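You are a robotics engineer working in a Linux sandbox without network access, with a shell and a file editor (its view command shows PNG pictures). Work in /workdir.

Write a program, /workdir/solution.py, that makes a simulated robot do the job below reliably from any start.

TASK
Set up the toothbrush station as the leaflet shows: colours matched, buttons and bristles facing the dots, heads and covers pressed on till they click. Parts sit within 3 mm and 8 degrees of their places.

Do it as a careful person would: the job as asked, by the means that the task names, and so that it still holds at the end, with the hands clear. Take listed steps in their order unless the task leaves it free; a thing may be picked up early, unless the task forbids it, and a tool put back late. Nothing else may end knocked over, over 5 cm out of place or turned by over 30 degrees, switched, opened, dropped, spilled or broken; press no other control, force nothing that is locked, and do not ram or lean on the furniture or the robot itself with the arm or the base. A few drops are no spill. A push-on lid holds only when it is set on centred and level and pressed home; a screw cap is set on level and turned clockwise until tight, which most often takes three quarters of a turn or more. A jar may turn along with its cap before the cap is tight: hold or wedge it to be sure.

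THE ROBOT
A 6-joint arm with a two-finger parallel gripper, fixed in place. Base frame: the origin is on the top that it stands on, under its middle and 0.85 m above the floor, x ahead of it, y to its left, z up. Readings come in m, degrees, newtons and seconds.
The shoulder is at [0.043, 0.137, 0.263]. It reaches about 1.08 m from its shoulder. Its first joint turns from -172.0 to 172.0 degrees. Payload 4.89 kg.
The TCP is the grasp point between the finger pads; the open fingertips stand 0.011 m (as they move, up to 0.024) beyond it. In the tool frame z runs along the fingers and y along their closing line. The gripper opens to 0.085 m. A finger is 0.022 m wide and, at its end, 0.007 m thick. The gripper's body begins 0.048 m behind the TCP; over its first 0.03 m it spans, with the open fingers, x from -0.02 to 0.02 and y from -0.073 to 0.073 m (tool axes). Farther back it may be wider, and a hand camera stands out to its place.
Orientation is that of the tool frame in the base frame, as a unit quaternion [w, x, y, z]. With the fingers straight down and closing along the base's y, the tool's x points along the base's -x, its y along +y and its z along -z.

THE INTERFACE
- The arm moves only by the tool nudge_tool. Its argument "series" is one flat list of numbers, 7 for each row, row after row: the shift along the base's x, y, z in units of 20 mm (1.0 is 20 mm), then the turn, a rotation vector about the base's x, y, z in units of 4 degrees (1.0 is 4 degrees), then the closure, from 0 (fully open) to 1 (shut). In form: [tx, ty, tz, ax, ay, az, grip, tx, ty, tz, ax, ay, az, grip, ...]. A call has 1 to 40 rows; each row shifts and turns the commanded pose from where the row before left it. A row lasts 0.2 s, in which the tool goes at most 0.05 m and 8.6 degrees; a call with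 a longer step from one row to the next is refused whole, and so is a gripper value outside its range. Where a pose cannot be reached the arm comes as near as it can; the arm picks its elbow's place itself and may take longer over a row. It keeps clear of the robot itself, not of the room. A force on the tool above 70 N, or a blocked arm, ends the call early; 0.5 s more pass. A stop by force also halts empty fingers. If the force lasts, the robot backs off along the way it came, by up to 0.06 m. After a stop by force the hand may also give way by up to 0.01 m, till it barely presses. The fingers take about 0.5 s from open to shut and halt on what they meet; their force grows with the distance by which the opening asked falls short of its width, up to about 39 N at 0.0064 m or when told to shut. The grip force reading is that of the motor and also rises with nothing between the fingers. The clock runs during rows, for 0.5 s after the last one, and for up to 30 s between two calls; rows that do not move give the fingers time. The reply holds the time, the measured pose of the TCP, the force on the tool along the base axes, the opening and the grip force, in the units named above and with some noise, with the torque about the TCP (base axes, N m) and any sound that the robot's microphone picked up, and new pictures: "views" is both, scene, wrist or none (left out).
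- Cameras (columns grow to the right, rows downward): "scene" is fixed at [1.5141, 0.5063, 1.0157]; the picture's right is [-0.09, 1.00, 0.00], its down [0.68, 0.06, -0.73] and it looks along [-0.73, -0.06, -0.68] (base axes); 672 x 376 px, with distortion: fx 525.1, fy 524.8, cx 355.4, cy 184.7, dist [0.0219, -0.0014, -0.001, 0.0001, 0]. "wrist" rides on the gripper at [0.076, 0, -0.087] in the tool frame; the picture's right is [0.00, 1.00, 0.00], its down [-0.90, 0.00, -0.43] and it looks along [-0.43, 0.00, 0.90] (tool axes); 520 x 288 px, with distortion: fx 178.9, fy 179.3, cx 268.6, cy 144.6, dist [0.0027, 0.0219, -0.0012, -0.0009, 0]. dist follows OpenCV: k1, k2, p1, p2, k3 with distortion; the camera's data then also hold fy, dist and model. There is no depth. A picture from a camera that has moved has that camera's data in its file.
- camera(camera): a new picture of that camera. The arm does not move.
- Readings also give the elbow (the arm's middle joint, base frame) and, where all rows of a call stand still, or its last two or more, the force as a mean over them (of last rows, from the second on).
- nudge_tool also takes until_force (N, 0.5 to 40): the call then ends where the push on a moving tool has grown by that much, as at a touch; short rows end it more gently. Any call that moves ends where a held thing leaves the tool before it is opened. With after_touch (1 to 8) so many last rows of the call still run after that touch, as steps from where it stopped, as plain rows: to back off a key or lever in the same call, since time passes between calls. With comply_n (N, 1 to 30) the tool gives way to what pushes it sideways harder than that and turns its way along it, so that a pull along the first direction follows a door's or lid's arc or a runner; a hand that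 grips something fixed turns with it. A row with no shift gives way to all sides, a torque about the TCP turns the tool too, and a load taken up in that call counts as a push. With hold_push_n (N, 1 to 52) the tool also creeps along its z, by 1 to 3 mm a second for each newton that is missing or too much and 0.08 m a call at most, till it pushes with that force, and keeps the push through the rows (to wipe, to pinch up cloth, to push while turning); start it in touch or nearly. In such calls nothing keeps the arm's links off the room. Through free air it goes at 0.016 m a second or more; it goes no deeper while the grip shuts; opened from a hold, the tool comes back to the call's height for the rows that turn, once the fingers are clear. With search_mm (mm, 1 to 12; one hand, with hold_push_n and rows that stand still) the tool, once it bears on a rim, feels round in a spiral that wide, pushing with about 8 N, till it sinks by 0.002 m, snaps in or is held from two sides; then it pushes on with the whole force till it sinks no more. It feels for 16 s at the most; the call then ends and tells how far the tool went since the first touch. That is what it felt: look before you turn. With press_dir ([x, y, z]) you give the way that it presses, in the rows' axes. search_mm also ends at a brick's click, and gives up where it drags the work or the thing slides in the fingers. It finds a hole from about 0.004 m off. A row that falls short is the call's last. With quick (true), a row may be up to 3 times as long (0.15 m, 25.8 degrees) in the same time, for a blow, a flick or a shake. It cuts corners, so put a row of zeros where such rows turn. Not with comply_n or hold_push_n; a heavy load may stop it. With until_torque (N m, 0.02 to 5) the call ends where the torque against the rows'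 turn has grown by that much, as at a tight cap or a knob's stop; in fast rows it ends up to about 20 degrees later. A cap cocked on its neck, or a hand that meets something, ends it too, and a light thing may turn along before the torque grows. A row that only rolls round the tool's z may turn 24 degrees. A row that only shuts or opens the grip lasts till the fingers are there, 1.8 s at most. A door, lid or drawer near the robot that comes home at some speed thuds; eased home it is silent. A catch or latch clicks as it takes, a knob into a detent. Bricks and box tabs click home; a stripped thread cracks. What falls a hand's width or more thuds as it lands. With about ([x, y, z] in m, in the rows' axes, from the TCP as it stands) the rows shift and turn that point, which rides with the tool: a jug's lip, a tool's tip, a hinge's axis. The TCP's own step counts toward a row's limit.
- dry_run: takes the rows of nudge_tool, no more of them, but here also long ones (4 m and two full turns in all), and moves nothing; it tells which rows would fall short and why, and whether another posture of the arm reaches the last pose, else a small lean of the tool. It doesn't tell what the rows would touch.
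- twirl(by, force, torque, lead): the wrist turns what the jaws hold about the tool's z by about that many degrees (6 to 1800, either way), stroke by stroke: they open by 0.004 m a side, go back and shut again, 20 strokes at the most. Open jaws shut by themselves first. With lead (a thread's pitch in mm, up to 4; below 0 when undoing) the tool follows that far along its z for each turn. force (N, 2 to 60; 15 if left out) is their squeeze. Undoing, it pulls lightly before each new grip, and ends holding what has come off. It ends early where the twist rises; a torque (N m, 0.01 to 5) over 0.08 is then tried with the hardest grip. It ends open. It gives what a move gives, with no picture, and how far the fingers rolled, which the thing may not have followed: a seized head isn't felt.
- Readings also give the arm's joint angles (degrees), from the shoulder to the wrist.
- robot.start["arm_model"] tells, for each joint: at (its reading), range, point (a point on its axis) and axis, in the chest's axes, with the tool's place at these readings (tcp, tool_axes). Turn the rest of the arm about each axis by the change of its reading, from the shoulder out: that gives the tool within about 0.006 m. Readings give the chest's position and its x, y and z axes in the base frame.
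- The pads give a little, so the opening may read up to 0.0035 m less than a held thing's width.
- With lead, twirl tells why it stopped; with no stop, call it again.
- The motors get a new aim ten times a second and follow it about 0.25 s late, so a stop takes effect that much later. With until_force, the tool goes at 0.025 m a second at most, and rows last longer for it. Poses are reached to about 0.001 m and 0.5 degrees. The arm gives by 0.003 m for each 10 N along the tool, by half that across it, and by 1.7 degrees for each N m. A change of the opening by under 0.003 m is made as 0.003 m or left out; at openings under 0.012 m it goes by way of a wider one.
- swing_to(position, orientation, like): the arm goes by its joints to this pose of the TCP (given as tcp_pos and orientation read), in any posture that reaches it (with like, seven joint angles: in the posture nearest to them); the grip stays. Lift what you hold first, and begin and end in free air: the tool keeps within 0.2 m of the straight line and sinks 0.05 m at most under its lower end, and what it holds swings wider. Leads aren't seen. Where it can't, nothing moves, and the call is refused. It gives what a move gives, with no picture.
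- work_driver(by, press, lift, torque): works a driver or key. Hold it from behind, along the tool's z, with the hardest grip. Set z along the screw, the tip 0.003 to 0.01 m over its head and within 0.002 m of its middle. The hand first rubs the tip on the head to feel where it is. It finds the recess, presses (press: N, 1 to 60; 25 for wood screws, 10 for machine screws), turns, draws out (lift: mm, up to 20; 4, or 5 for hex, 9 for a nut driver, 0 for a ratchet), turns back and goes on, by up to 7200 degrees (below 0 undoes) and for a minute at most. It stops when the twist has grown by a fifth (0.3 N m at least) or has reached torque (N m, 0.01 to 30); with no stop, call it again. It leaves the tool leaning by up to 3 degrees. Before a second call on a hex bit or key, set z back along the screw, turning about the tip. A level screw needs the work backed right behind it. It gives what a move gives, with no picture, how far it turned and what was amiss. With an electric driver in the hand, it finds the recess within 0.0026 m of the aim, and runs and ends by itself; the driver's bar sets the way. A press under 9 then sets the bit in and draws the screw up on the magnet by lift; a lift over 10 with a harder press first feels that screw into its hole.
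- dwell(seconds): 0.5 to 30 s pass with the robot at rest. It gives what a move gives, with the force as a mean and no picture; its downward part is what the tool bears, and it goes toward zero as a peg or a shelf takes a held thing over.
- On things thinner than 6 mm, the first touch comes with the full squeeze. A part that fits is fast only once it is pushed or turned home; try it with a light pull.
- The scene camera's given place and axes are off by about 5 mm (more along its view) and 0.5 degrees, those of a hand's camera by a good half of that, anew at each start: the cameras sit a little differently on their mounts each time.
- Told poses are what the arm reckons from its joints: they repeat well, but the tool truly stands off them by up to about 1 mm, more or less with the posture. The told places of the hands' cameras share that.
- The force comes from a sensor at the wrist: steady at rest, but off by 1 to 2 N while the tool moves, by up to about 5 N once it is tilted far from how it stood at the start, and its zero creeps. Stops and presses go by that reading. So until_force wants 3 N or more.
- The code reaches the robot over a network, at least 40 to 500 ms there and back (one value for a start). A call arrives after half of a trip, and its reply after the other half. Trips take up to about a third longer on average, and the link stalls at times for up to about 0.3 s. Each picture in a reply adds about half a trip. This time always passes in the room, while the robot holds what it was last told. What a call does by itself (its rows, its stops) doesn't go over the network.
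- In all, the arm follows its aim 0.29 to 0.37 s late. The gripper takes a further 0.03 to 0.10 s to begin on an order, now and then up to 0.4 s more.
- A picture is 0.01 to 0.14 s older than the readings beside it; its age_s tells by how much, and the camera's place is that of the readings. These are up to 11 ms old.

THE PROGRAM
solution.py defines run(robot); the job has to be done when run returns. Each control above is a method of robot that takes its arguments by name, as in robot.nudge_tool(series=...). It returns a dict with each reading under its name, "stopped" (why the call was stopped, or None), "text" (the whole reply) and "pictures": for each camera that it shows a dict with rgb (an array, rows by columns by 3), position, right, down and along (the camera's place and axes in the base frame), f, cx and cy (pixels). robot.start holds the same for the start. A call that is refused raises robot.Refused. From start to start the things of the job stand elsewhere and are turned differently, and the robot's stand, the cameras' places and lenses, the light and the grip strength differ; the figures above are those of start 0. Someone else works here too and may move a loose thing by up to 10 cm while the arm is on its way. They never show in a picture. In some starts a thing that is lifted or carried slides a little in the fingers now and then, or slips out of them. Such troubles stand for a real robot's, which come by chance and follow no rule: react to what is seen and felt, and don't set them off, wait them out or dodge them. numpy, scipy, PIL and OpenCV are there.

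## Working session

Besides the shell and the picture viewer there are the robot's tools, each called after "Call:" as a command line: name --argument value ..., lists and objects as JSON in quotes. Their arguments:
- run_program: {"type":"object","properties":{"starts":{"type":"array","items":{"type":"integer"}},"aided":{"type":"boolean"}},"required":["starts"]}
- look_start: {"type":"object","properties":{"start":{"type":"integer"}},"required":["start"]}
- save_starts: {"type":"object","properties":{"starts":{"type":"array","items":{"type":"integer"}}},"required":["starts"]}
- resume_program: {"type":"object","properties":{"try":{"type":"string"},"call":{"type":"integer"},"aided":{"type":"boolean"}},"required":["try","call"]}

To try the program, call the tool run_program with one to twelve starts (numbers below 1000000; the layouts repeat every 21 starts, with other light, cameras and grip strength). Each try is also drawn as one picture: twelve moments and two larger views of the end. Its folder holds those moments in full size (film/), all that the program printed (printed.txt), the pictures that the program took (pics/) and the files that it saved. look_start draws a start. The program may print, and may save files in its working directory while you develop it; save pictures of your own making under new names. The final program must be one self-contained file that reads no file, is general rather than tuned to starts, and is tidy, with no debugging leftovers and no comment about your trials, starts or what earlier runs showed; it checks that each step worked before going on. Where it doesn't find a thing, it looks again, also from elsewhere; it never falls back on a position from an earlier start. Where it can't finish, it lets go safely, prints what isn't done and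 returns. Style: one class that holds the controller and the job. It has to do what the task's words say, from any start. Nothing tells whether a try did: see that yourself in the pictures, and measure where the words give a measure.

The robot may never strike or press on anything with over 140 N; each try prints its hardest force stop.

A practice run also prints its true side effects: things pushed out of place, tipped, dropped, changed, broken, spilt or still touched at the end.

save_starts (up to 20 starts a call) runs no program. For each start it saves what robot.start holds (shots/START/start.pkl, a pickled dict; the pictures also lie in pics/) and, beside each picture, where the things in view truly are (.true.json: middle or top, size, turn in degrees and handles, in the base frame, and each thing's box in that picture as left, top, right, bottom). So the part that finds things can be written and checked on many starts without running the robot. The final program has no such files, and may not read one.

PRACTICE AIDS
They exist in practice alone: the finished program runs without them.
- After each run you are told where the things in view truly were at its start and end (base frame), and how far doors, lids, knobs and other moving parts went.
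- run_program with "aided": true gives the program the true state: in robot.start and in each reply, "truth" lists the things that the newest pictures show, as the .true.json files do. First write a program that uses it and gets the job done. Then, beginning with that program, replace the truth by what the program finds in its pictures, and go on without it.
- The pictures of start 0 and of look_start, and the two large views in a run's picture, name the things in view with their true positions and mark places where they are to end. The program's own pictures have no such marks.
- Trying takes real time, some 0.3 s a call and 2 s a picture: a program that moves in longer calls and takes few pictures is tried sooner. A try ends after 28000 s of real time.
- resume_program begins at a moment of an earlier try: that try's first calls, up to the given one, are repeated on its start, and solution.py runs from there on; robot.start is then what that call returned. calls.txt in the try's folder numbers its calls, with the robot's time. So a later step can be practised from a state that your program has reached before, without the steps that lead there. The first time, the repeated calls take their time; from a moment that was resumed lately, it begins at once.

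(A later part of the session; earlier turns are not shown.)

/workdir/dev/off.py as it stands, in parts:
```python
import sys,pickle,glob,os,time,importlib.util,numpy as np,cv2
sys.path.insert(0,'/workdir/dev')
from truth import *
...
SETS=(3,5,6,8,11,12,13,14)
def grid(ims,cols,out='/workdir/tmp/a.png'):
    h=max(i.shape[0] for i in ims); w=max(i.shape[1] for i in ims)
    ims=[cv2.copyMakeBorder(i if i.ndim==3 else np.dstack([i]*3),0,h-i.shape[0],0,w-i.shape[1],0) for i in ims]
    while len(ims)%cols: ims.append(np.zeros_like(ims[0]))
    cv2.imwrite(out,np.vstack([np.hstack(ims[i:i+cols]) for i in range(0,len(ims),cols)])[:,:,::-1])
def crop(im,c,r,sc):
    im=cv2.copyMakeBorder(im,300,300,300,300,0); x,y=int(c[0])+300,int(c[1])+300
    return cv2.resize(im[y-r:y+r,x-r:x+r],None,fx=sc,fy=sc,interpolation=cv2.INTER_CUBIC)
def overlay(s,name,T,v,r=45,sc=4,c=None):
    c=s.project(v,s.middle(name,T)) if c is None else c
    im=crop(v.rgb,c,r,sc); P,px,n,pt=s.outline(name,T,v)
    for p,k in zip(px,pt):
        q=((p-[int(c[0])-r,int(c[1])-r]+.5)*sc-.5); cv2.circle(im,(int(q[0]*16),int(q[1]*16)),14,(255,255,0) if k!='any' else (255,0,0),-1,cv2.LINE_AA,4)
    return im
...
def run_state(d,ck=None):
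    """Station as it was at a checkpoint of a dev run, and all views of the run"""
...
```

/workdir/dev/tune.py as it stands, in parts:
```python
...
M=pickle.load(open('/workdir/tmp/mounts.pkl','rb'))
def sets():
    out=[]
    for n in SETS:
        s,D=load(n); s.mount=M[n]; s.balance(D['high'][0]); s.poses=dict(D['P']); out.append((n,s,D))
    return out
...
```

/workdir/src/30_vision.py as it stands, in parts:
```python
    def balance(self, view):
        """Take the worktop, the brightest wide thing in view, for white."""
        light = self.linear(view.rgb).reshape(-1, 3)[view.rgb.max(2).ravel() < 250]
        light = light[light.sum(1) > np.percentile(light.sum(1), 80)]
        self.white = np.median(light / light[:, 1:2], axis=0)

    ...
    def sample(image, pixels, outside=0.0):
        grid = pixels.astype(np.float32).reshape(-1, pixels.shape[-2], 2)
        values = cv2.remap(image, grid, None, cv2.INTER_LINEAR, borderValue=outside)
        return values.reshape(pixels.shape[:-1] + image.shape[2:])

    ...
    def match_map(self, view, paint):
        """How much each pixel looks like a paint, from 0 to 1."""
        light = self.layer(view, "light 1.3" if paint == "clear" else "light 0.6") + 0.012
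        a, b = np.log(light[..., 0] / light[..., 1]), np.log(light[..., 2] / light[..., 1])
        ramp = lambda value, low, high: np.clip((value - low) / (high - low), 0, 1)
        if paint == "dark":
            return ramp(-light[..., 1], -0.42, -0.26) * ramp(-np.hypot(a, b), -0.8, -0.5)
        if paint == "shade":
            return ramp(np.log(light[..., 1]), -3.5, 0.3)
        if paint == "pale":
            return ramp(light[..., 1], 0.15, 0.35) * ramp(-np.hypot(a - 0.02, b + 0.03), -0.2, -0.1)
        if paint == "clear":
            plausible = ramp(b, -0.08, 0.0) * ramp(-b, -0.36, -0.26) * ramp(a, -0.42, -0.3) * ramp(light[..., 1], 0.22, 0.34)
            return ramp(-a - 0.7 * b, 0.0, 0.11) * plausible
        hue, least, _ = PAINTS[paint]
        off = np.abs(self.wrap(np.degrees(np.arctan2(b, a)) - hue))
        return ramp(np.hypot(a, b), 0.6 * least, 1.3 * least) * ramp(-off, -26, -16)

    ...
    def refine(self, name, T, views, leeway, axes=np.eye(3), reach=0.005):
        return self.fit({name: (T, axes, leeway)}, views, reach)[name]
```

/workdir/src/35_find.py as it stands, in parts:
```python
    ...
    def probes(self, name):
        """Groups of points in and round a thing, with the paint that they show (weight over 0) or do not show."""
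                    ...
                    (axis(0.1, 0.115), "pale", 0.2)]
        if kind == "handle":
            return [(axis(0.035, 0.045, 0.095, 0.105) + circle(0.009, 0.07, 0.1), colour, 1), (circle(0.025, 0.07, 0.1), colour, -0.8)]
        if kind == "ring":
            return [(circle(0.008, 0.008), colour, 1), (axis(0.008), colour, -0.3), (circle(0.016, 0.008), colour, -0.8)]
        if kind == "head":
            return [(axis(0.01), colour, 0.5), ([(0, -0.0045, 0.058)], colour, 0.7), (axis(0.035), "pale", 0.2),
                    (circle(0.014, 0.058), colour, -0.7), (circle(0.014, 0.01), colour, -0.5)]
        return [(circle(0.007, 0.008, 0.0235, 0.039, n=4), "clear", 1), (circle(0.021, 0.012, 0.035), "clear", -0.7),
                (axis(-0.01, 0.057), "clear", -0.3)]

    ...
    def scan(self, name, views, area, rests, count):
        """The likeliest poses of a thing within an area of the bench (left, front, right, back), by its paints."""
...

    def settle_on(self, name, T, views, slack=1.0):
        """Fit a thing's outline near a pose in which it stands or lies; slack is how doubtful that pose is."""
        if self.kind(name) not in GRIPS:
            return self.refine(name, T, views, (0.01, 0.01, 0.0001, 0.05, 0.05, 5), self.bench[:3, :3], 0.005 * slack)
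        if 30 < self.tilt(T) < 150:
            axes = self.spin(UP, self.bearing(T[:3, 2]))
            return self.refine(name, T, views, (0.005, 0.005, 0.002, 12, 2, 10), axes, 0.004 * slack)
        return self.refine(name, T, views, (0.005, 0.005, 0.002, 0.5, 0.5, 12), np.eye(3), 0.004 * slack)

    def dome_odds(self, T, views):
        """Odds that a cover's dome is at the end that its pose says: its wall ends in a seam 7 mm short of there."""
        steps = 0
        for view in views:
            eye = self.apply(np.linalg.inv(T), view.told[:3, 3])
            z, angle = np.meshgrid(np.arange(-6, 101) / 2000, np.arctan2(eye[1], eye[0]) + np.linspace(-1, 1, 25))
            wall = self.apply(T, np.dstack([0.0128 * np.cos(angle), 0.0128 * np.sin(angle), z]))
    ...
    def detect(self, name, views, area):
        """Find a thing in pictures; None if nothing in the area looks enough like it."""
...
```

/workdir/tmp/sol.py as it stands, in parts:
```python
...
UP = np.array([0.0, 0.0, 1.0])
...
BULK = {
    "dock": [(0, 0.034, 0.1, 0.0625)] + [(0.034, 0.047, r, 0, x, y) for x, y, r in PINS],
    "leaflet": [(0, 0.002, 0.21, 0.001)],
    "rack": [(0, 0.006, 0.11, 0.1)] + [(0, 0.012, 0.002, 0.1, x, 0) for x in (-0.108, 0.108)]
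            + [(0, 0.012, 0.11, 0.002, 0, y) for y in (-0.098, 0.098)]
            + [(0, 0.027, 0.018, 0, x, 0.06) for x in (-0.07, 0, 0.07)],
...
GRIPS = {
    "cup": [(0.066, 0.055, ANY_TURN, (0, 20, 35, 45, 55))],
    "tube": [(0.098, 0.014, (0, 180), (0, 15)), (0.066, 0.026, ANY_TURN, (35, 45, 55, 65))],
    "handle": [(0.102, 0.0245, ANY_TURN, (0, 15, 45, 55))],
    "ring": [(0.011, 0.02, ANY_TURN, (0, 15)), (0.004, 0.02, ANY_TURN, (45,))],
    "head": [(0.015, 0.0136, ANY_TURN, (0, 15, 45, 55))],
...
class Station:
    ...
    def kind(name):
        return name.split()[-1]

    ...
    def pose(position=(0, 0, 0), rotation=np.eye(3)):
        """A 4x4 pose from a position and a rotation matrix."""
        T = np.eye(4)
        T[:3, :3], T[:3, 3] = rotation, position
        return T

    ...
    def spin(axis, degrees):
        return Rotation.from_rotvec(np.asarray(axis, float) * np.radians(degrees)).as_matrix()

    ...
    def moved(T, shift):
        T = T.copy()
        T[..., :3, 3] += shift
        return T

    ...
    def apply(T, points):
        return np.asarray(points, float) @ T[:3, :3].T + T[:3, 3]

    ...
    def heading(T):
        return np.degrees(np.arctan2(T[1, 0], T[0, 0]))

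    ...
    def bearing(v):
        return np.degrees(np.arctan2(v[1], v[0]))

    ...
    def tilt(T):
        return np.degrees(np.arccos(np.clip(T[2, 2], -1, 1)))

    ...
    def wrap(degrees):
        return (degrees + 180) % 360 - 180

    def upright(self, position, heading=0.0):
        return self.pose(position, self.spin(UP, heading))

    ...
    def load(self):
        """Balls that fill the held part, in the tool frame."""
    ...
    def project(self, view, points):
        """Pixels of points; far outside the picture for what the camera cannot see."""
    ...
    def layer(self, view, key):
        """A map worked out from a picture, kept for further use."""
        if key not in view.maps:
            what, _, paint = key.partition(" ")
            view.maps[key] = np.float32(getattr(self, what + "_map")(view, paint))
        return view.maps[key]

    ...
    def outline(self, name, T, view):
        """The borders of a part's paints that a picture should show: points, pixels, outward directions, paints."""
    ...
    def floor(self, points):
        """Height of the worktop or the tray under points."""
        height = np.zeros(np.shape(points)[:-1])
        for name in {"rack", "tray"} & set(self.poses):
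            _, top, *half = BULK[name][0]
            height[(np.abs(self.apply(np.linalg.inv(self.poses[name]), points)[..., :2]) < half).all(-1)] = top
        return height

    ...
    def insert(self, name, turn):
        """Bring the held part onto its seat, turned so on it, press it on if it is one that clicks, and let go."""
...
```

```bash
cd /workdir; cat > dev/ed.py <<'E'
def sub(f,a,b,all=False):
    f='/workdir/'+f; t=open(f).read(); assert t.count(a)>=1,(f,a)
    assert all or t.count(a)==1,(f,a,t.count(a))
    open(f,'w').write(t.replace(a,b))
def method(f,name,new):
    """replace a whole method (with decorators kept) by new text"""
    import re
    f='/workdir/'+f; t=open(f).read(); m=re.search(r'    def %s\(.*?(?=\n    (def |@|# ---)|\Z)'%name,t,re.S); assert m,name
    open(f,'w').write(t[:m.start()]+new.strip('\n')+('\n' if new.strip() else '')+t[m.end()+(0 if new.strip() else 1):])
E
python3 - <<'E'
import sys; sys.path.insert(0,'/workdir/dev')
from ed import *
sub('src/30_vision.py',"""            return ramp(-a - 0.7 * b, 0.0, 0.11) * plausible
""","""            unclipped = ramp(-cv2.GaussianBlur(np.float32(view.rgb[..., 0]), (0, 0), 1.3), -252, -248)
            return ramp(-a - 0.7 * b, 0.0, 0.11) * ramp(-a, 0.02, 0.08) * plausible * unclipped
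""")
method('src/35_find.py','settle_on','''
    def settle_on(self, name, T, views, slack=1.0):
        """Fit a thing's outline near a pose in which it stands or lies; slack is how doubtful that pose is."""
        if self.kind(name) not in GRIPS:
            return self.refine(name, T, views, (0.01, 0.01, 0.0001, 0.05, 0.05, 5), self.bench[:3, :3], 0.005 * slack)
        middle, lying = self.middle(name, T), 30 < self.tilt(T) < 150
        _, _, radius, *_ = BULK[self.kind(name)][0]
        hover = middle[2] - self.floor(middle) - (radius if lying else self.middle(name, np.eye(4))[2])
        grounded = hover < 0.007 and "tray" in self.poses
        T = self.moved(T, -hover * UP * grounded)
        if lying:
            return self.refine(name, T, views, (0.005, 0.005, 0.0015, 12, 2, 10), self.spin(UP, self.bearing(T[:3, 2])), 0.004 * slack)
        leeway = (0.005, 0.005, 0.0001 if grounded else 0.002, 0.5, 0.5, 12)
        return self.refine(name, T, views, leeway, np.eye(3), 0.004 * slack)
''')
E
cat > tmp/t25.py <<'E'
import sys; sys.path.insert(0,'/workdir/dev')
from tune import *
np.set_printoptions(precision=1)
def worlds():
    for n in (0,1,2,10):
        s,V=run_state(f'runs/014_start{n}'); V=[v for v in V if v.n<=23]; tr={}
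        for v in V:
            for o in v.truth: tr[o['name'],tuple(np.round(o['centre'],2))]=o
        yield n,s,V[:5],V[5:],[o for o in tr.values() if 'cover' in o['name']]
    for n in SETS:
        s,D=load(n); s.mount=M[n]; s.balance(D['high'][0]); s.bench=s.bench@s.pose([.68,.099,0]); s.poses=dict(D['P'])
        s.poses['tray']=s.poses['plate']@s.pose([.042,.035,0]); s.poses['tray'][2,3]=0
        yield n,s,D['high'][:1]+D['over'],D['cal'],[o for o in D['truth'] if 'cover' in o['name']]
if __name__=='__main__':
  for i,(n,s,V,cal,tr) in enumerate(worlds()):
    if i%2!=int(sys.argv[1]): continue
    for k in sol.COVERS: s.poses.pop(k,None)
    out=[]
    for k in (*sol.COVERS,'fourth cover'):
        c=s.scan(k,V,sol.BENCH,(.004,),5); f=s.detect(k,V,sol.BENCH)
        sc='/'.join(f'{x[0]:.2f}' for x in c[:2])
        if f is None: out.append(f'NONE {sc}'); continue
        s.poses[k]=f.pose; m=s.middle(k,f.pose); o=min(tr,key=lambda o:np.linalg.norm(m-o['centre']))
        out.append(f"{sc} s{f.share:.2f} n{f.count} e{np.linalg.norm(m-o['centre'])*1000:.0f} t{s.tilt(f.pose):.0f}/{o['tilt']}")
    print(n,' | '.join(out),flush=True)
E
export OMP_NUM_THREADS=1; python3 tmp/t25.py 0 > tmp/o0.txt & python3 tmp/t25.py 1 > tmp/o1.txt; wait; cat tmp/o0.txt tmp/o1.txt
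```

```text
0 0.48/0.47 s0.88 n320 e1 t0/0 | 0.48/0.47 s0.84 n257 e1 t0/0 | 0.48/0.45 s0.83 n319 e1 t1/0 | 0.36/0.31 s0.50 n214 e211 t92/0
2 0.47/0.46 s0.81 n360 e5 t87/90 | 0.46/0.44 s0.61 n70 e621 t0/90 | 0.38/0.38 s0.87 n265 e1 t1/0 | 0.38/0.32 s0.71 n217 e7 t91/90
3 0.56/0.53 s0.89 n252 e0 t96/90 | 0.56/0.51 s0.89 n288 e2 t88/90 | 0.51/0.42 s0.66 n288 e1 t92/90 | 0.34/0.33 s0.48 n210 e87 t95/90
6 0.55/0.52 s0.92 n327 e0 t94/90 | 0.55/0.50 s0.83 n282 e1 t0/0 | 0.55/0.50 s0.87 n282 e2 t89/90 | 0.33/0.33 s0.54 n237 e69 t91/90
11 0.57/0.54 s0.79 n279 e3 t87/90 | 0.54/0.48 s0.77 n281 e2 t90/90 | 0.48/0.37 s0.77 n290 e3 t91/90 | 0.33/0.33 s0.51 n142 e655 t0/90
13 0.52/0.49 s0.88 n284 e2 t87/90 | 0.49/0.43 s0.80 n280 e3 t92/90 | 0.49/0.41 s0.71 n294 e3 t85/90 | 0.35/0.35 s0.56 n225 e171 t88/90
1 0.44/0.41 s0.79 n328 e1 t0/0 | 0.44/0.40 s0.77 n278 e1 t0/0 | 0.40/0.39 s0.86 n293 e2 t180/0 | 0.38/0.33 s0.53 n142 e618 t0/0
10 0.45/0.44 s0.86 n340 e1 t0/0 | 0.45/0.44 s0.79 n276 e2 t92/90 | 0.45/0.36 s0.67 n294 e2 t91/90 | 0.36/0.31 s0.64 n137 e631 t89/0
5 0.56/0.53 s0.82 n282 e1 t0/0 | 0.56/0.53 s0.81 n294 e1 t89/90 | 0.56/0.45 s0.74 n280 e2 t90/90 | 0.38/0.37 s0.61 n222 e159 t93/90
8 0.54/0.44 s0.86 n282 e1 t0/0 | 0.54/0.44 s0.91 n232 e1 t87/90 | 0.44/0.41 s0.87 n278 e2 t179/0 | 0.33/0.32 s0.54 n229 e93 t88/90
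12 0.55/0.45 s0.97 n282 e2 t90/90 | 0.45/0.43 s0.86 n278 e1 t1/0 | 0.43/0.42 s0.82 n282 e3 t0/0 | 0.43/0.42 s0.54 n156 e654 t92/0
14 0.58/0.44 s0.92 n278 e1 t1/0 | 0.58/0.42 s0.86 n285 e1 t1/0 | 0.58/0.32 s0.80 n346 e1 t91/90 | 0.32/0.32 s0.46 n142 e678 t180/0
```

```bash
cd /workdir; cat > tmp/t26.py <<'E'
import sys; sys.path.insert(0,'/workdir/tmp')
from t25 import *
ims=[]
for i,(n,s,V,cal,tr) in enumerate(worlds()):
    if n not in map(int,sys.argv[1:]): continue
    for k in sol.COVERS: s.poses.pop(k,None)
    for k in (*sol.COVERS,'fourth cover'):
        f=s.detect(k,V,sol.BENCH)
        if f is None: continue
        s.poses[k]=f.pose
        if n!=2 and k!='fourth cover': continue
        vs=sorted(V,key=lambda v:-len(s.outline(k,f.pose,v)[0])/np.linalg.norm(v.told[:3,3]-f.pose[:3,3]))[:2]
        for v in vs:
            ims+=[overlay(s,k,f.pose,v,28,3),crop(np.uint8(255*s.layer(v,'match clear')),s.project(v,s.middle(k,f.pose)),28,3)]
grid(ims,8)
E
python3 tmp/t26.py 2 10 5 12 0 13 6
```

```text
(no output)
```

View /workdir/tmp/a.png

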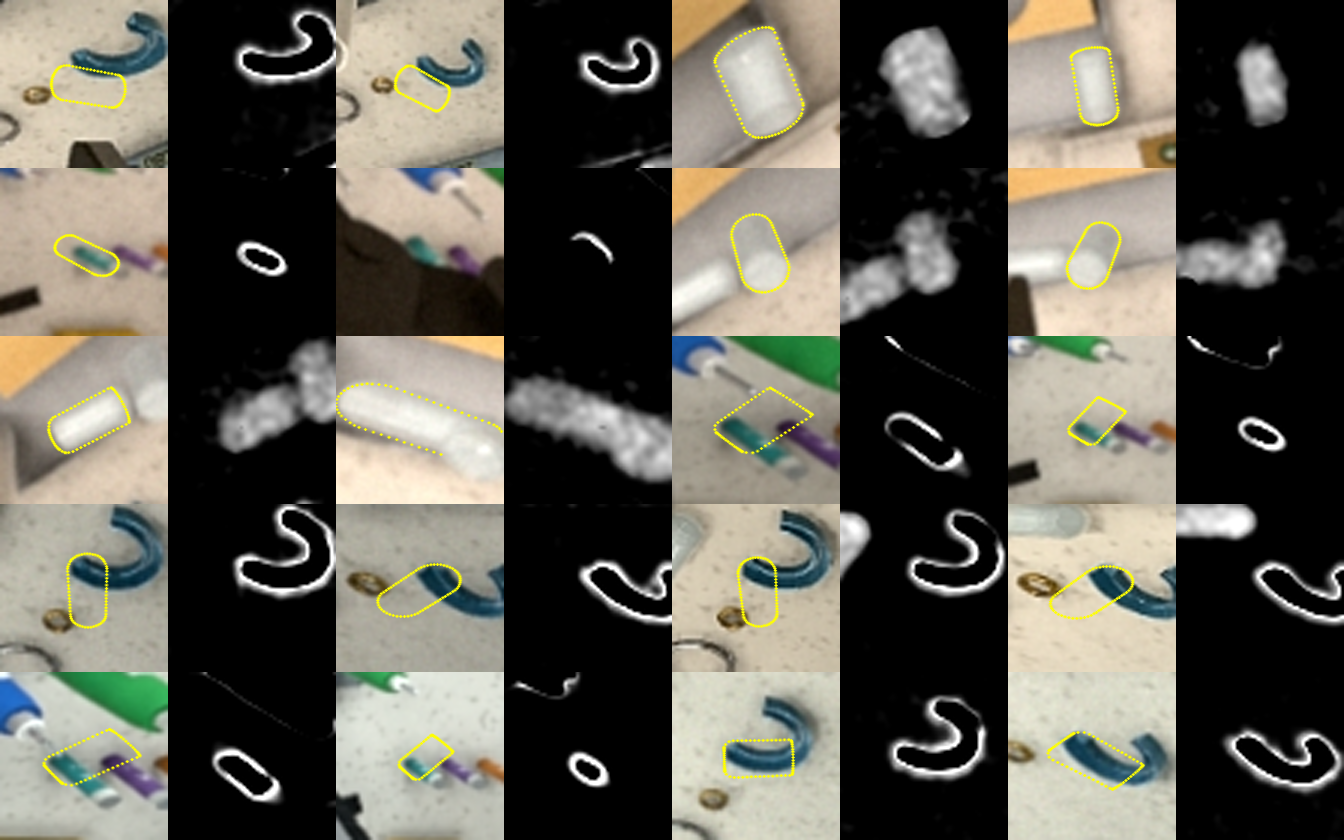

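```bash
cd /workdir; python3 - <<'E'
import sys; sys.path.insert(0,'/workdir/dev')
from ed import *
sub('src/30_vision.py',"""        light = self.layer(view, "light 1.3" if""","""        if paint == "cover":
            return cv2.morphologyEx(self.layer(view, "match clear"), cv2.MORPH_OPEN, np.ones((5, 5)))
        light = self.layer(view, "light 1.3" if""")
sub('src/35_find.py',"""        return [(circle(0.007, 0.008, 0.0235, 0.039, n=4), "clear", 1), (circle(0.021, 0.012, 0.035), "clear", -0.7),
                (axis(-0.01, 0.057), "clear", -0.3)]""","""        return [(circle(0.007, 0.008, 0.0235, 0.039, n=4), "cover", 1), (circle(0.021, 0.012, 0.035), "cover", -0.5),
                (axis(-0.01, 0.057), "cover", -0.2)]""")
sub('src/35_find.py',"""        if lying:
            return self.refine(name, T, views, (0.005, 0.005, 0.0015, 12, 2, 10), self.spin(UP, self.bearing(T[:3, 2])), 0.004 * slack)
        leeway = (0.005, 0.005, 0.0001 if grounded else 0.002, 0.5, 0.5, 12)
        return self.refine(name, T, views, leeway, np.eye(3), 0.004 * slack)
""","""        leeway = (0.005, 0.005, 0.0015, 12, 2, 10) if lying else (0.005, 0.005, 0.0001 if grounded else 0.002, 0.5, 0.5, 12)
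        fit = self.refine(name, T, views, leeway, self.spin(UP, self.bearing(T[:3, 2])), 0.004 * slack)
        if self.kind(name) == "cover":
            fit.share *= min(1, self.tint(name, fit.pose, views) / 0.25)
        return fit

    def tint(self, name, T, views):
        \"\"\"How strongly the pictures show a cover's tint where a pose puts it.\"\"\"
        points = self.apply(T, self.probes(name)[0][0])
        tint, free = (np.array([self.sample(self.layer(view, key), self.project(view, points)) for view in views])
                      for key in ("match cover", "free hand"))
        return (tint * free).sum() / (free.sum() + 1e-6)
""")
sub('tmp/t25.py',"""s{f.share:.2f} n{f.count}""","""s{f.share:.2f} f{s.tint(k,f.pose,V):.2f}""")
E
export OMP_NUM_THREADS=1; python3 tmp/t25.py 0 > tmp/o0.txt & python3 tmp/t25.py 1 > tmp/o1.txt; wait; cat tmp/o0.txt tmp/o1.txt
```

```text
0 0.53/0.51 s0.88 f0.69 e1 t0/0 | 0.53/0.51 s0.83 f0.72 e1 t1/0 | 0.51/0.45 s0.82 f0.68 e1 t0/0 | NONE 
2 0.51/0.43 s0.85 f0.59 e1 t1/0 | 0.51/0.43 s0.81 f0.58 e5 t87/90 | 0.41/0.39 s0.74 f0.58 e7 t88/90 | NONE 
3 0.59/0.54 s0.89 f0.59 e0 t96/90 | 0.59/0.54 s0.89 f0.74 e2 t88/90 | 0.54/0.48 s0.66 f0.61 e1 t92/90 | NONE 0.13
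6 0.56/0.51 s0.83 f0.70 e1 t0/0 | 0.56/0.51 s0.92 f0.65 e0 t95/90 | 0.56/0.50 s0.87 f0.66 e2 t89/90 | NONE 
11 0.63/0.60 s0.79 f0.82 e3 t87/90 | 0.60/0.54 s0.77 f0.80 e2 t90/90 | 0.54/0.46 s0.78 f0.70 e3 t91/90 | NONE 
13 0.58/0.54 s0.89 f0.77 e2 t86/90 | 0.54/0.49 s0.80 f0.69 e3 t92/90 | 0.54/0.47 s0.71 f0.72 e3 t86/90 | NONE 
1 0.48/0.48 s0.79 f0.70 e1 t0/0 | 0.48/0.47 s0.87 f0.67 e2 t180/0 | 0.48/0.47 s0.75 f0.67 e1 t0/0 | NONE 
10 0.49/0.47 s0.86 f0.65 e1 t0/0 | 0.49/0.47 s0.79 f0.57 e2 t92/90 | 0.49/0.40 s0.66 f0.61 e2 t91/90 | NONE 0.12
5 0.60/0.57 s0.82 f0.77 e1 t0/0 | 0.60/0.57 s0.81 f0.72 e1 t89/90 | 0.60/0.51 s0.74 f0.76 e2 t90/90 | NONE 
8 0.58/0.49 s0.91 f0.74 e1 t87/90 | 0.49/0.48 s0.86 f0.70 e2 t179/0 | 0.49/0.46 s0.84 f0.70 e1 t180/0 | NONE 0.16
12 0.59/0.52 s0.97 f0.71 e2 t90/90 | 0.52/0.48 s0.86 f0.71 e1 t1/0 | 0.48/0.43 s0.82 f0.71 e3 t0/0 | NONE 
14 0.59/0.48 s0.93 f0.70 e1 t1/0 | 0.59/0.48 s0.87 f0.68 e1 t1/0 | 0.59/0.37 s0.80 f0.58 e1 t91/90 | NONE 0.37
```

```bash
cd /workdir; sed -i 's|self.tint(name, fit.pose, views) / 0.25|self.tint(name, fit.pose, views) / 0.35|' src/35_find.py; cat > tmp/t27.py <<'E'
import sys; sys.path.insert(0,'/workdir/tmp')
from t25 import *
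CP=pickle.load(open('/workdir/tmp/cp3.pkl','rb'))
over=None; ims=[]
for n,s,D in sets():
    s.poses['tray']=s.poses['plate']@s.pose([.042,.035,0]); s.poses['tray'][2,3]=0
    for k in sol.COVERS: s.poses[k]=CP[n,k]
    over=s.pose([0,0,.047],s.spin([1,0,0],180)); out=[]
    for k in sol.COVERS:
        V=D[k]; a=s.settle_on(k,CP[n,k],V); b=s.settle_on(k,CP[n,k]@over,V); most=max(a.count,b.count)
        out.append(f"{'L' if s.tilt(a.pose)>30 else 'S'}{len(V)} {a.share:.2f}-{b.share:.2f} odds {np.log(s.dome_odds(a.pose,V)):.1f}/{np.log(s.dome_odds(b.pose,V)):.1f}")
        if s.tilt(a.pose)>30:
            for v in V[:2]:
                im=crop(v.rgb,s.project(v,s.middle(k,a.pose)),40,3); c=s.project(v,s.middle(k,a.pose)); p=s.project(v,s.apply(a.pose,[0,0,.056]))
                im=np.uint8(np.clip((im-np.percentile(im,5))/(np.percentile(im,99.5)-np.percentile(im,5)),0,1)*255)
                q=(p-c+40)*3; cv2.circle(im,(int(q[0]),int(q[1])),3,(255,0,0),-1); ims.append(im)
    print(n,' | '.join(out))
grid(ims,7)
E
python3 tmp/t27.py
```

```text
3 L3 0.81-0.74 odds -0.2/0.2 | L3 0.81-0.77 odds 1.3/-1.4 | L3 0.97-0.88 odds 0.9/-1.3
5 S3 0.83-0.70 odds 2.4/-1.6 | L3 0.74-0.72 odds 0.4/0.1 | L3 0.77-0.67 odds 1.2/-1.3
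6 S3 0.92-0.67 odds 0.9/-0.6 | L3 0.89-0.84 odds 1.5/-1.1 | L3 0.91-0.92 odds 1.9/-1.6
8 S3 0.94-0.73 odds 0.9/-0.2 | L3 0.96-0.85 odds 1.6/-0.7 | S3 0.74-0.60 odds 0.9/-0.9
11 L3 0.84-0.83 odds 0.7/-0.8 | L3 0.90-0.80 odds 2.0/-1.8 | L3 0.85-0.82 odds 2.2/-2.3
12 S3 0.96-0.64 odds 1.9/-0.8 | L3 0.89-0.78 odds 1.4/-0.1 | S3 0.83-0.73 odds 1.6/-0.7
13 L3 0.75-0.67 odds 1.7/-1.8 | L3 0.79-0.72 odds 0.7/-0.5 | L3 0.78-0.73 odds 2.3/-2.1
14 L3 0.94-0.92 odds -0.1/0.4 | S3 0.80-0.62 odds 1.1/-1.2 | S3 0.84-0.67 odds 1.8/-1.5
```

View /workdir/tmp/a.png

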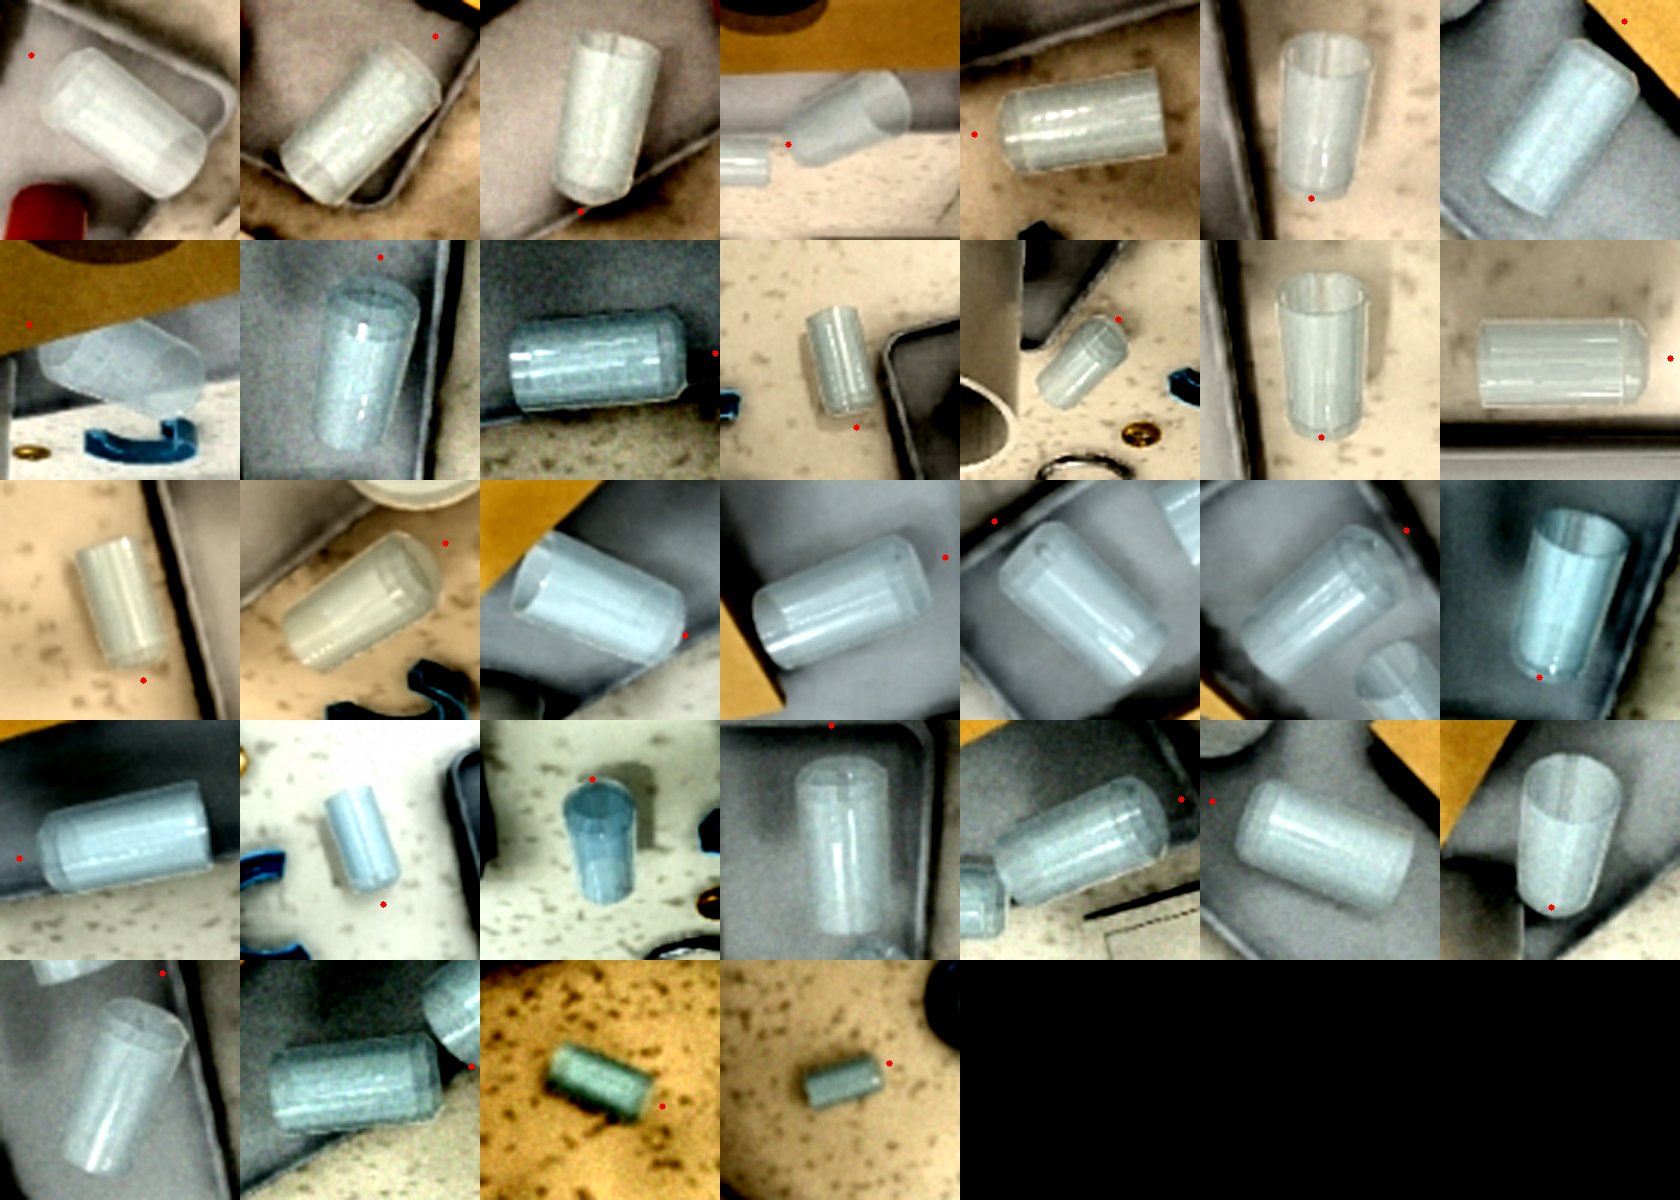

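```bash
cd /workdir; grep -h -E "load|touch|push" runs/014_start1/dev.log | cut -c1-170 | awk 'NR%1==0' | head -90
```

```text
[45 121s] load plate kept err[ 0.3 -0.6 -0.3] y0 t0/0 | fit err[ 0.6  0.2 -0.1] y0 t0/0 share 0.99 n69
[51 135s] load plate kept err[-1.2 -0.   0. ] y-0 t0/0 | fit err[-0.8 -0.4 -0.1] y-0 t0/0 share 0.96 n72
[54 141s] touch plate 0.3
[77 180s] load cup kept err[-0.2 -0.3  0.6] t0/0 | fit err[-0.3 -0.4  0.4] t0/0 share 0.50 n154
[79 188s] load cup kept err[-0.4 -0.2  0.4] t1/0 | fit err[-0.4 -0.2  0.3] t1/0 share 0.71 n154
[82 195s] touch cup -0.2
[111 246s] load tube kept err[ 0.4 -0.6 -1.6] y1 t0/2 | fit err[ 0.3 -0.8 -1.8] y-1 t1/2 share 0.49 n49
[114 258s] load tube kept err[-1.1  0.2 -0.9] y-1 t1/1 | fit err[-1.3 -0.4 -0.6] y-1 t2/1 share 0.55 n51
[117 265s] touch tube -0.6
[139 315s] load blue handle kept err[-1.1 -1.2  0.4] y-0 t0/0 | fit err[-0.6 -1.5  0.4] y-1 t1/0 share 0.72 n87
[141 323s] load blue handle kept err[ 0.6 -0.4 -0.1] y-0 t0/0 | fit err[ 0.3 -0.8 -0.3] y-0 t1/0 share 0.86 n86
[144 330s] touch blue handle 0.1
[167 386s] load pink handle kept err[0.5 0.  0.6] y-2 t0/0 | fit err[-0.6  0.6  0.4] y-2 t3/0 share 0.63 n94
[169 395s] load pink handle kept err[0.6 0.9 0.5] y-3 t0/0 | fit err[0.2 0.3 0.3] y-3 t1/0 share 0.85 n96
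[172 402s] touch pink handle 0.3
[189 438s] load pink handle kept err[ 0.4 -1.1  1.2] y1 t0/1 | fit err[ 0.3 -0.9  1.2] y1 t0/1 share 0.70 n96
[191 440s] load pink handle kept err[ 0.3 -0.5  0.6] y1 t0/1 | fit err[ 0.2 -0.6  0.6] y1 t1/1 share 0.69 n95
[194 446s] touch pink handle 0.6
[217 501s] load green handle kept err[ 0.4 -0.3  0.5] y1 t0/0 | fit err[ 0.8 -0.6  0.5] y1 t1/0 share 0.66 n90
[219 509s] load green handle kept err[ 1.  -0.1 -0.2] y1 t0/1 | fit err[ 0.9 -0.  -0.4] y1 t1/1 share 0.81 n91
[222 516s] touch green handle -0.2
[254 599s] load blue ring kept err[ 0.8  0.1 -0.1] t0/0 | fit err[ 0.3  0.2 -0.2] t0/0 share 0.90 n80
[256 605s] load blue ring kept err[ 0.1 -0.2 -0.3] t0/0 | fit err[-0.2  0.  -0.4] t0/0 share 0.61 n80
[258 610s] touch blue ring -0.2
[285 676s] load pink ring kept err[ 0.  -0.3 -0.8] t0/0 | fit err[-0.   0.  -0.9] t0/0 share 0.71 n80
[287 683s] load pink ring kept err[ 0.3 -0.4 -0.5] t0/0 | fit err[ 0.1 -0.4 -0.5] t1/0 share 0.45 n80
[297 721s] load pink ring kept err[ 0.2 -0.5 -0.2] t0/0 | fit err[-0.3 -0.1 -0.3] t1/0 share 0.47 n80
[307 759s] load pink ring kept err[ 0.3 -0.4 -0.6] t0/0 | fit err[-0.1 -0.2 -0.6] t1/0 share 0.47 n80
[313 782s] load pink ring kept err[ 0.5 -0.7 -0.4] t0/0 | fit err[-0.5 -0.6 -0.6] t1/0 share 0.64 n80
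[338 830s] load pink ring kept err[ 0.  -0.5 -0.3] t0/0 | fit err[-0.5 -0.7 -0.3] t0/0 share 0.65 n80
[340 836s] load pink ring kept err[-0.3 -0.1 -0.6] t1/1 | fit err[-0.3 -0.2 -0.6] t1/1 share 0.47 n80
[343 844s] touch pink ring 0.2
[369 912s] load green ring kept err[ 0.6 -0.5 -0.2] t0/0 | fit err[ 0.1 -0.4 -0.3] t0/0 share 0.76 n80
[371 920s] load green ring kept err[ 0.7 -0.4  0.2] t0/0 | fit err[-1.6  1.4 -0.3] t1/0 share 0.60 n80
[374 927s] touch green ring -0.1
[402 997s] load blue head kept err[-0.5 -0.1 -0.8] y-4 t1/1 | fit err[-0.7 -0.4 -0.7] y-4 t0/1 share 0.66 n108
[404 1005s] load blue head kept err[ 0.3  0.2 -0.6] y-4 t0/1 | fit err[-0.5  0.2 -0.8] y-4 t0/1 share 0.64 n109
[407 1011s] touch blue head 13.2
[408 1014s] push 22 {} False -9.1mm [-1.02, 0.99, 16.06] 
[409 1017s] push 36 {} True -8.0mm [-2.19, 1.43, 30.7] 
[436 1076s] load pink head kept err[-0.6 -0.4  0.2] y-1 t1/3 | fit err[-0.6 -0.2  0.1] y-1 t1/3 share 0.54 n109
[438 1085s] load pink head kept err[-0.1 -0.3 -0.5] y-1 t0/2 | fit err[-0.4 -0.4 -0.7] y-1 t2/2 share 0.46 n110
[441 1091s] touch pink head 11.7
[442 1094s] push 22 {} True -11.3mm [-1.27, 1.54, 14.98] 
[469 1162s] load green head kept err[ 0.1 -0.3 -0.2] y-2 t0/2 | fit err[ 0.   0.  -0.4] y-2 t1/2 share 0.54 n111
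[471 1171s] load green head kept err[ 0.3 -0.2 -0.3] y-2 t1/2 | fit err[-0.1 -0.6 -0.5] y-2 t2/2 share 0.55 n116
[474 1177s] touch green head 12.0
[475 1180s] push 22 {} True -11.8mm [-1.37, 1.06, 15.04] 
[503 1252s] load first cover kept err[ 0.  -0.2 -3.9] t180/0 | fit err[-0.1 -0.4 -4.3] t180/0 share 0.66 n68
[506 1264s] load first cover kept err[-3.9  1.7  1. ] t90/90 | fit err[-3.8  1.   0.7] t89/90 share 0.60 n68
[539 1360s] load first cover kept err[-0.9  0.   0.8] t92/89 | fit err[-0.8 -0.5  0.8] t93/89 share 0.69 n68
[541 1369s] load first cover kept err[ 0.2 -0.1 -0.1] t0/3 | fit err[ 0.2 -0.3  0.1] t1/3 share 0.76 n70
[570 1451s] load first cover kept err[-0.4  0.  -0. ] t1/1 | fit err[ 0.8 -0.5  0.2] t1/1 share 0.64 n70
[572 1458s] load first cover kept err[-0.4  0.  -0.5] t1/1 | fit err[ 0.5 -0.2 -0.4] t1/1 share 0.79 n70
[575 1465s] touch first cover 1.0
[576 1468s] push 22 {} True -1.4mm [-1.31, 1.35, 19.23] 
[612 1568s] load second cover kept err[-0.2  0.2 -1. ] t0/0 | fit err[ 0.9 -0.4 -0.9] t1/0 share 0.60 n70
[614 1574s] load second cover kept err[ 0.1 -0.1 -1.4] t1/1 | fit err[ 1.3 -0.8 -1.1] t1/1 share 0.63 n70
[616 1580s] touch second cover -6.9
[617 1583s] push 22 {} True -1.4mm [-1.69, 1.16, 18.96] 
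[656 1685s] load third cover kept err[-0.4  0.  -0.7] t1/0 | fit err[ 0.7 -0.1 -0.5] t1/0 share 0.76 n70
[658 1692s] load third cover kept err[-1.   0.1 -0.3] t1/1 | fit err[ 0.4 -0.1 -0.2] t0/1 share 0.57 n70
[661 1700s] touch third cover 1.0
[662 1702s] push 22 {} True -1.2mm [-1.53, 1.23, 18.66] 
```

```bash
cd /workdir; sed -n '/== ck install second cover/,/== ck install third/p' runs/014_start1/dev.log | cut -c1-170; sed -n '613,620p' runs/014_start1/calls.log | cut -c1-260; sed -n '404,412p' runs/014_start1/calls.log | cut -c1-260
```

```text
[584 1482s] == ck install second cover
[588 1491s] locate pink handle 2 share 0.61 n233 margin 0.01 err[-1.5  0.6 -0.3] y-1 t0/0
[593 1512s] locate pink handle 4 share 0.78 n386 margin 0.01 err[ 0.  -1.   6.9] y-132 t0/0
[598 1528s] locate second cover 2 share 0.79 n136 margin 0.02 err[ 0.3 -0.5 -4.1] t180/0
[602 1545s] locate second cover 4 share 0.78 n282 margin 0.09 err[ 0.1 -0.4 -1.4] t0/0
[602 1545s] take second cover [0. 0.] (0, False)
[605 1556s] examine second cover 5 share 0.78 n352 err[ 0.1 -0.2 -1.5] t0/0
[612 1568s] load second cover kept err[-0.2  0.2 -1. ] t0/0 | fit err[ 0.9 -0.4 -0.9] t1/0 share 0.60 n70
[612 1568s]   gap 0.0256 47.0
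[614 1574s] load second cover kept err[ 0.1 -0.1 -1.4] t1/1 | fit err[ 1.3 -0.8 -1.1] t1/1 share 0.63 n70
[614 1574s] examine plate 1 share 0.74 n161 err[-1.2 -0.7 -0.2] y0 t0/0
[616 1580s] touch second cover -6.9
[617 1583s] push 22 {} True -1.4mm [-1.69, 1.16, 18.96] 
[620 1588s] off seat second cover 1.6mm 0.0deg
[625 1603s] locate second cover 2 share 0.44 n125 margin 0.05 err[-0.4 -0.6  6.3] t179/0
[633 1624s] detect second cover (np.float64(0.72), 186, 'err[-127.    67.9 -163.2] t89/0')
[637 1638s] locate second cover 2 share 0.56 n125 margin 0.19 err[-125.9   70.2 -168.6] t90/0
[637 1638s] == ck install third cover
613 1574.5 15  [0.7152, -0.0518, 0.2716] F [-0.3, 0.3, -0.2] [-0.59, 0.4, -0.05] g 0.0256 46.9  
614 cam
615 1576.9 7  [0.7149, -0.0519, 0.2556] F [0.0, 0.5, 0.2] [-0.02, 0.49, 0.19] g 0.0256 46.7  
616 1580.5 14 {'until_force': 5} [0.7152, -0.0512, 0.205] F [-0.7, 0.6, 0.9]  g 0.0256 47.4 stopped in row 14: the force on the tool changed by as much as was ask 
617 1583.2 10 {'hold_push_n': 22, 'press_dir': [0, 0, -1]} [0.7163, -0.0518, 0.2036] F [-2.1, 1.4, 21.2] [-1.69, 1.16, 18.96] g 0.0256 46.5  ['heard: snap']
618 1585.4 2  [0.7162, -0.0518, 0.2037] F [-1.0, 0.4, 0.0] [-0.58, 0.35, 0.37] g 0.0404 0.0  
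619 1586.9 4  [0.7146, -0.052, 0.2129] F [-0.2, 0.2, -0.3]  g 0.0404 0.0  
620 1588.4 4  [0.7146, -0.052, 0.2532] F [-0.1, 0.4, -0.7]  g 0.0404 0.1  
404 cam
405 1007.7 7  [0.721, -0.1117, 0.1896] F [-0.5, 0.6, 0.7] [-0.35, 0.46, 0.42] g 0.014 46.8  
406 1009.6 6  [0.7202, -0.1108, 0.1885] F [-0.1, 0.3, 0.1] [-0.09, 0.21, 0.21] g 0.014 46.8  
407 1011.4 10 {'until_force': 5} [0.7215, -0.1114, 0.1777] F [-0.2, 0.6, 2.7]  g 0.014 46.5 stopped in row 6: the force on the tool changed by as much as was aske 
408 1014.1 10 {'hold_push_n': 22, 'press_dir': [0, 0, -1]} [0.722, -0.1115, 0.1686] F [-1.1, 1.6, 21.1] [-1.02, 0.99, 16.06] g 0.014 46.0  
409 1016.8 10 {'hold_push_n': 36, 'press_dir': [0, 0, -1]} [0.7234, -0.1118, 0.1606] F [-2.4, 1.5, 31.5] [-2.19, 1.43, 30.7] g 0.0136 47.1  ['heard: snap']
410 1018.9 2  [0.7232, -0.1119, 0.1608] F [-0.3, 0.6, 0.5] [-0.4, 0.42, 0.64] g 0.0272 0.0  
411 1020.4 4  [0.721, -0.1114, 0.1658] F [-0.7, 0.6, 0.0]  g 0.0272 0.0  
412 1021.9 4  [0.7206, -0.1112, 0.2056] F [-0.1, 0.6, -0.3]  g 0.0272 0.0  
```

```bash
cd /workdir; cat > tmp/t28.py <<'E'
import sys; sys.path.insert(0,'/workdir/dev')
from tune import *
np.set_printoptions(precision=1)
kind=sys.argv[1]; rows=[]
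for n,s,D in sets():
    s.poses['tray']=s.poses['plate']@s.pose([.042,.035,0]); s.poses['tray'][2,3]=0
    for c in sol.COLOURS:
        k=c+' '+kind
        if k not in D: continue
        G=D['P'][k]; V=D[k]; T=G@s.upright([.0005,.0005,0],3)
        f=s.refine(k,T,V,(.005,.005,.002,.5,.5,12),reach=.004); e=s.wrap(s.heading(f.pose)-s.heading(G)); out=[]
        for v in V:
            d=s.apply(np.linalg.inv(G),v.told[:3,3])-s.middle(k,np.eye(4)); g=s.refine(k,f.pose@s.upright([0,0,0],-e+3),[v],(.0003,.0003,.0003,.3,.3,12),reach=.004)
            out.append('(az%.0f el%.0f d%.0f: %.1f)'%(s.wrap(s.bearing(d)+90),np.degrees(np.arcsin(d[2]/np.linalg.norm(d))),np.linalg.norm(d)*100,s.wrap(s.heading(g.pose)-s.heading(G))))
        print(n,c,'%.1f'%e,*out); rows.append(e)
print(np.mean(rows),np.std(rows))
E
python3 tmp/t28.py head > tmp/o0.txt & python3 tmp/t28.py handle > tmp/o1.txt; wait; cat tmp/o0.txt tmp/o1.txt
```

```text
3 green -0.6 (az151 el69 d16: -1.0) (az-16 el66 d16: 0.6)
5 green 1.2 (az12 el53 d16: 1.3) (az-47 el23 d16: 1.7)
6 green 0.5 (az71 el81 d16: 0.1) (az-149 el54 d16: 1.8)
8 green 1.3 (az76 el81 d16: 1.0) (az-145 el55 d16: 3.2)
11 green 0.3 (az19 el54 d16: 0.9) (az-41 el40 d16: 1.1)
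12 green -0.1 (az-2 el54 d16: 0.1) (az58 el39 d16: 0.2)
13 green -0.8 (az3 el54 d16: -0.6) (az-42 el24 d16: 1.7)
14 green 0.6 (az69 el81 d16: 0.1) (az-156 el54 d16: 2.2)
0.3022646124562982 0.710931254789705
3 pink 1.1 (az90 el55 d19: 1.4) (az165 el55 d19: 4.4)
5 pink 0.2 (az57 el54 d19: 0.9) (az-3 el39 d19: -0.2)
6 pink -0.5 (az-87 el84 d19: 3.0) (az29 el51 d19: -0.1)
8 pink -0.8 (az-81 el84 d19: 3.1) (az34 el50 d19: -0.1)
11 pink -0.3 (az64 el54 d19: 0.0) (az4 el40 d19: -0.3)
12 pink -1.6 (az-78 el84 d19: 2.8) (az-17 el40 d19: -1.3)
13 pink -2.2 (az-53 el84 d19: 2.8) (az-12 el39 d19: -1.6)
14 pink -0.1 (az-80 el84 d19: 3.1) (az39 el51 d19: 0.8)
-0.4977715363733566 0.9652493595025342
```

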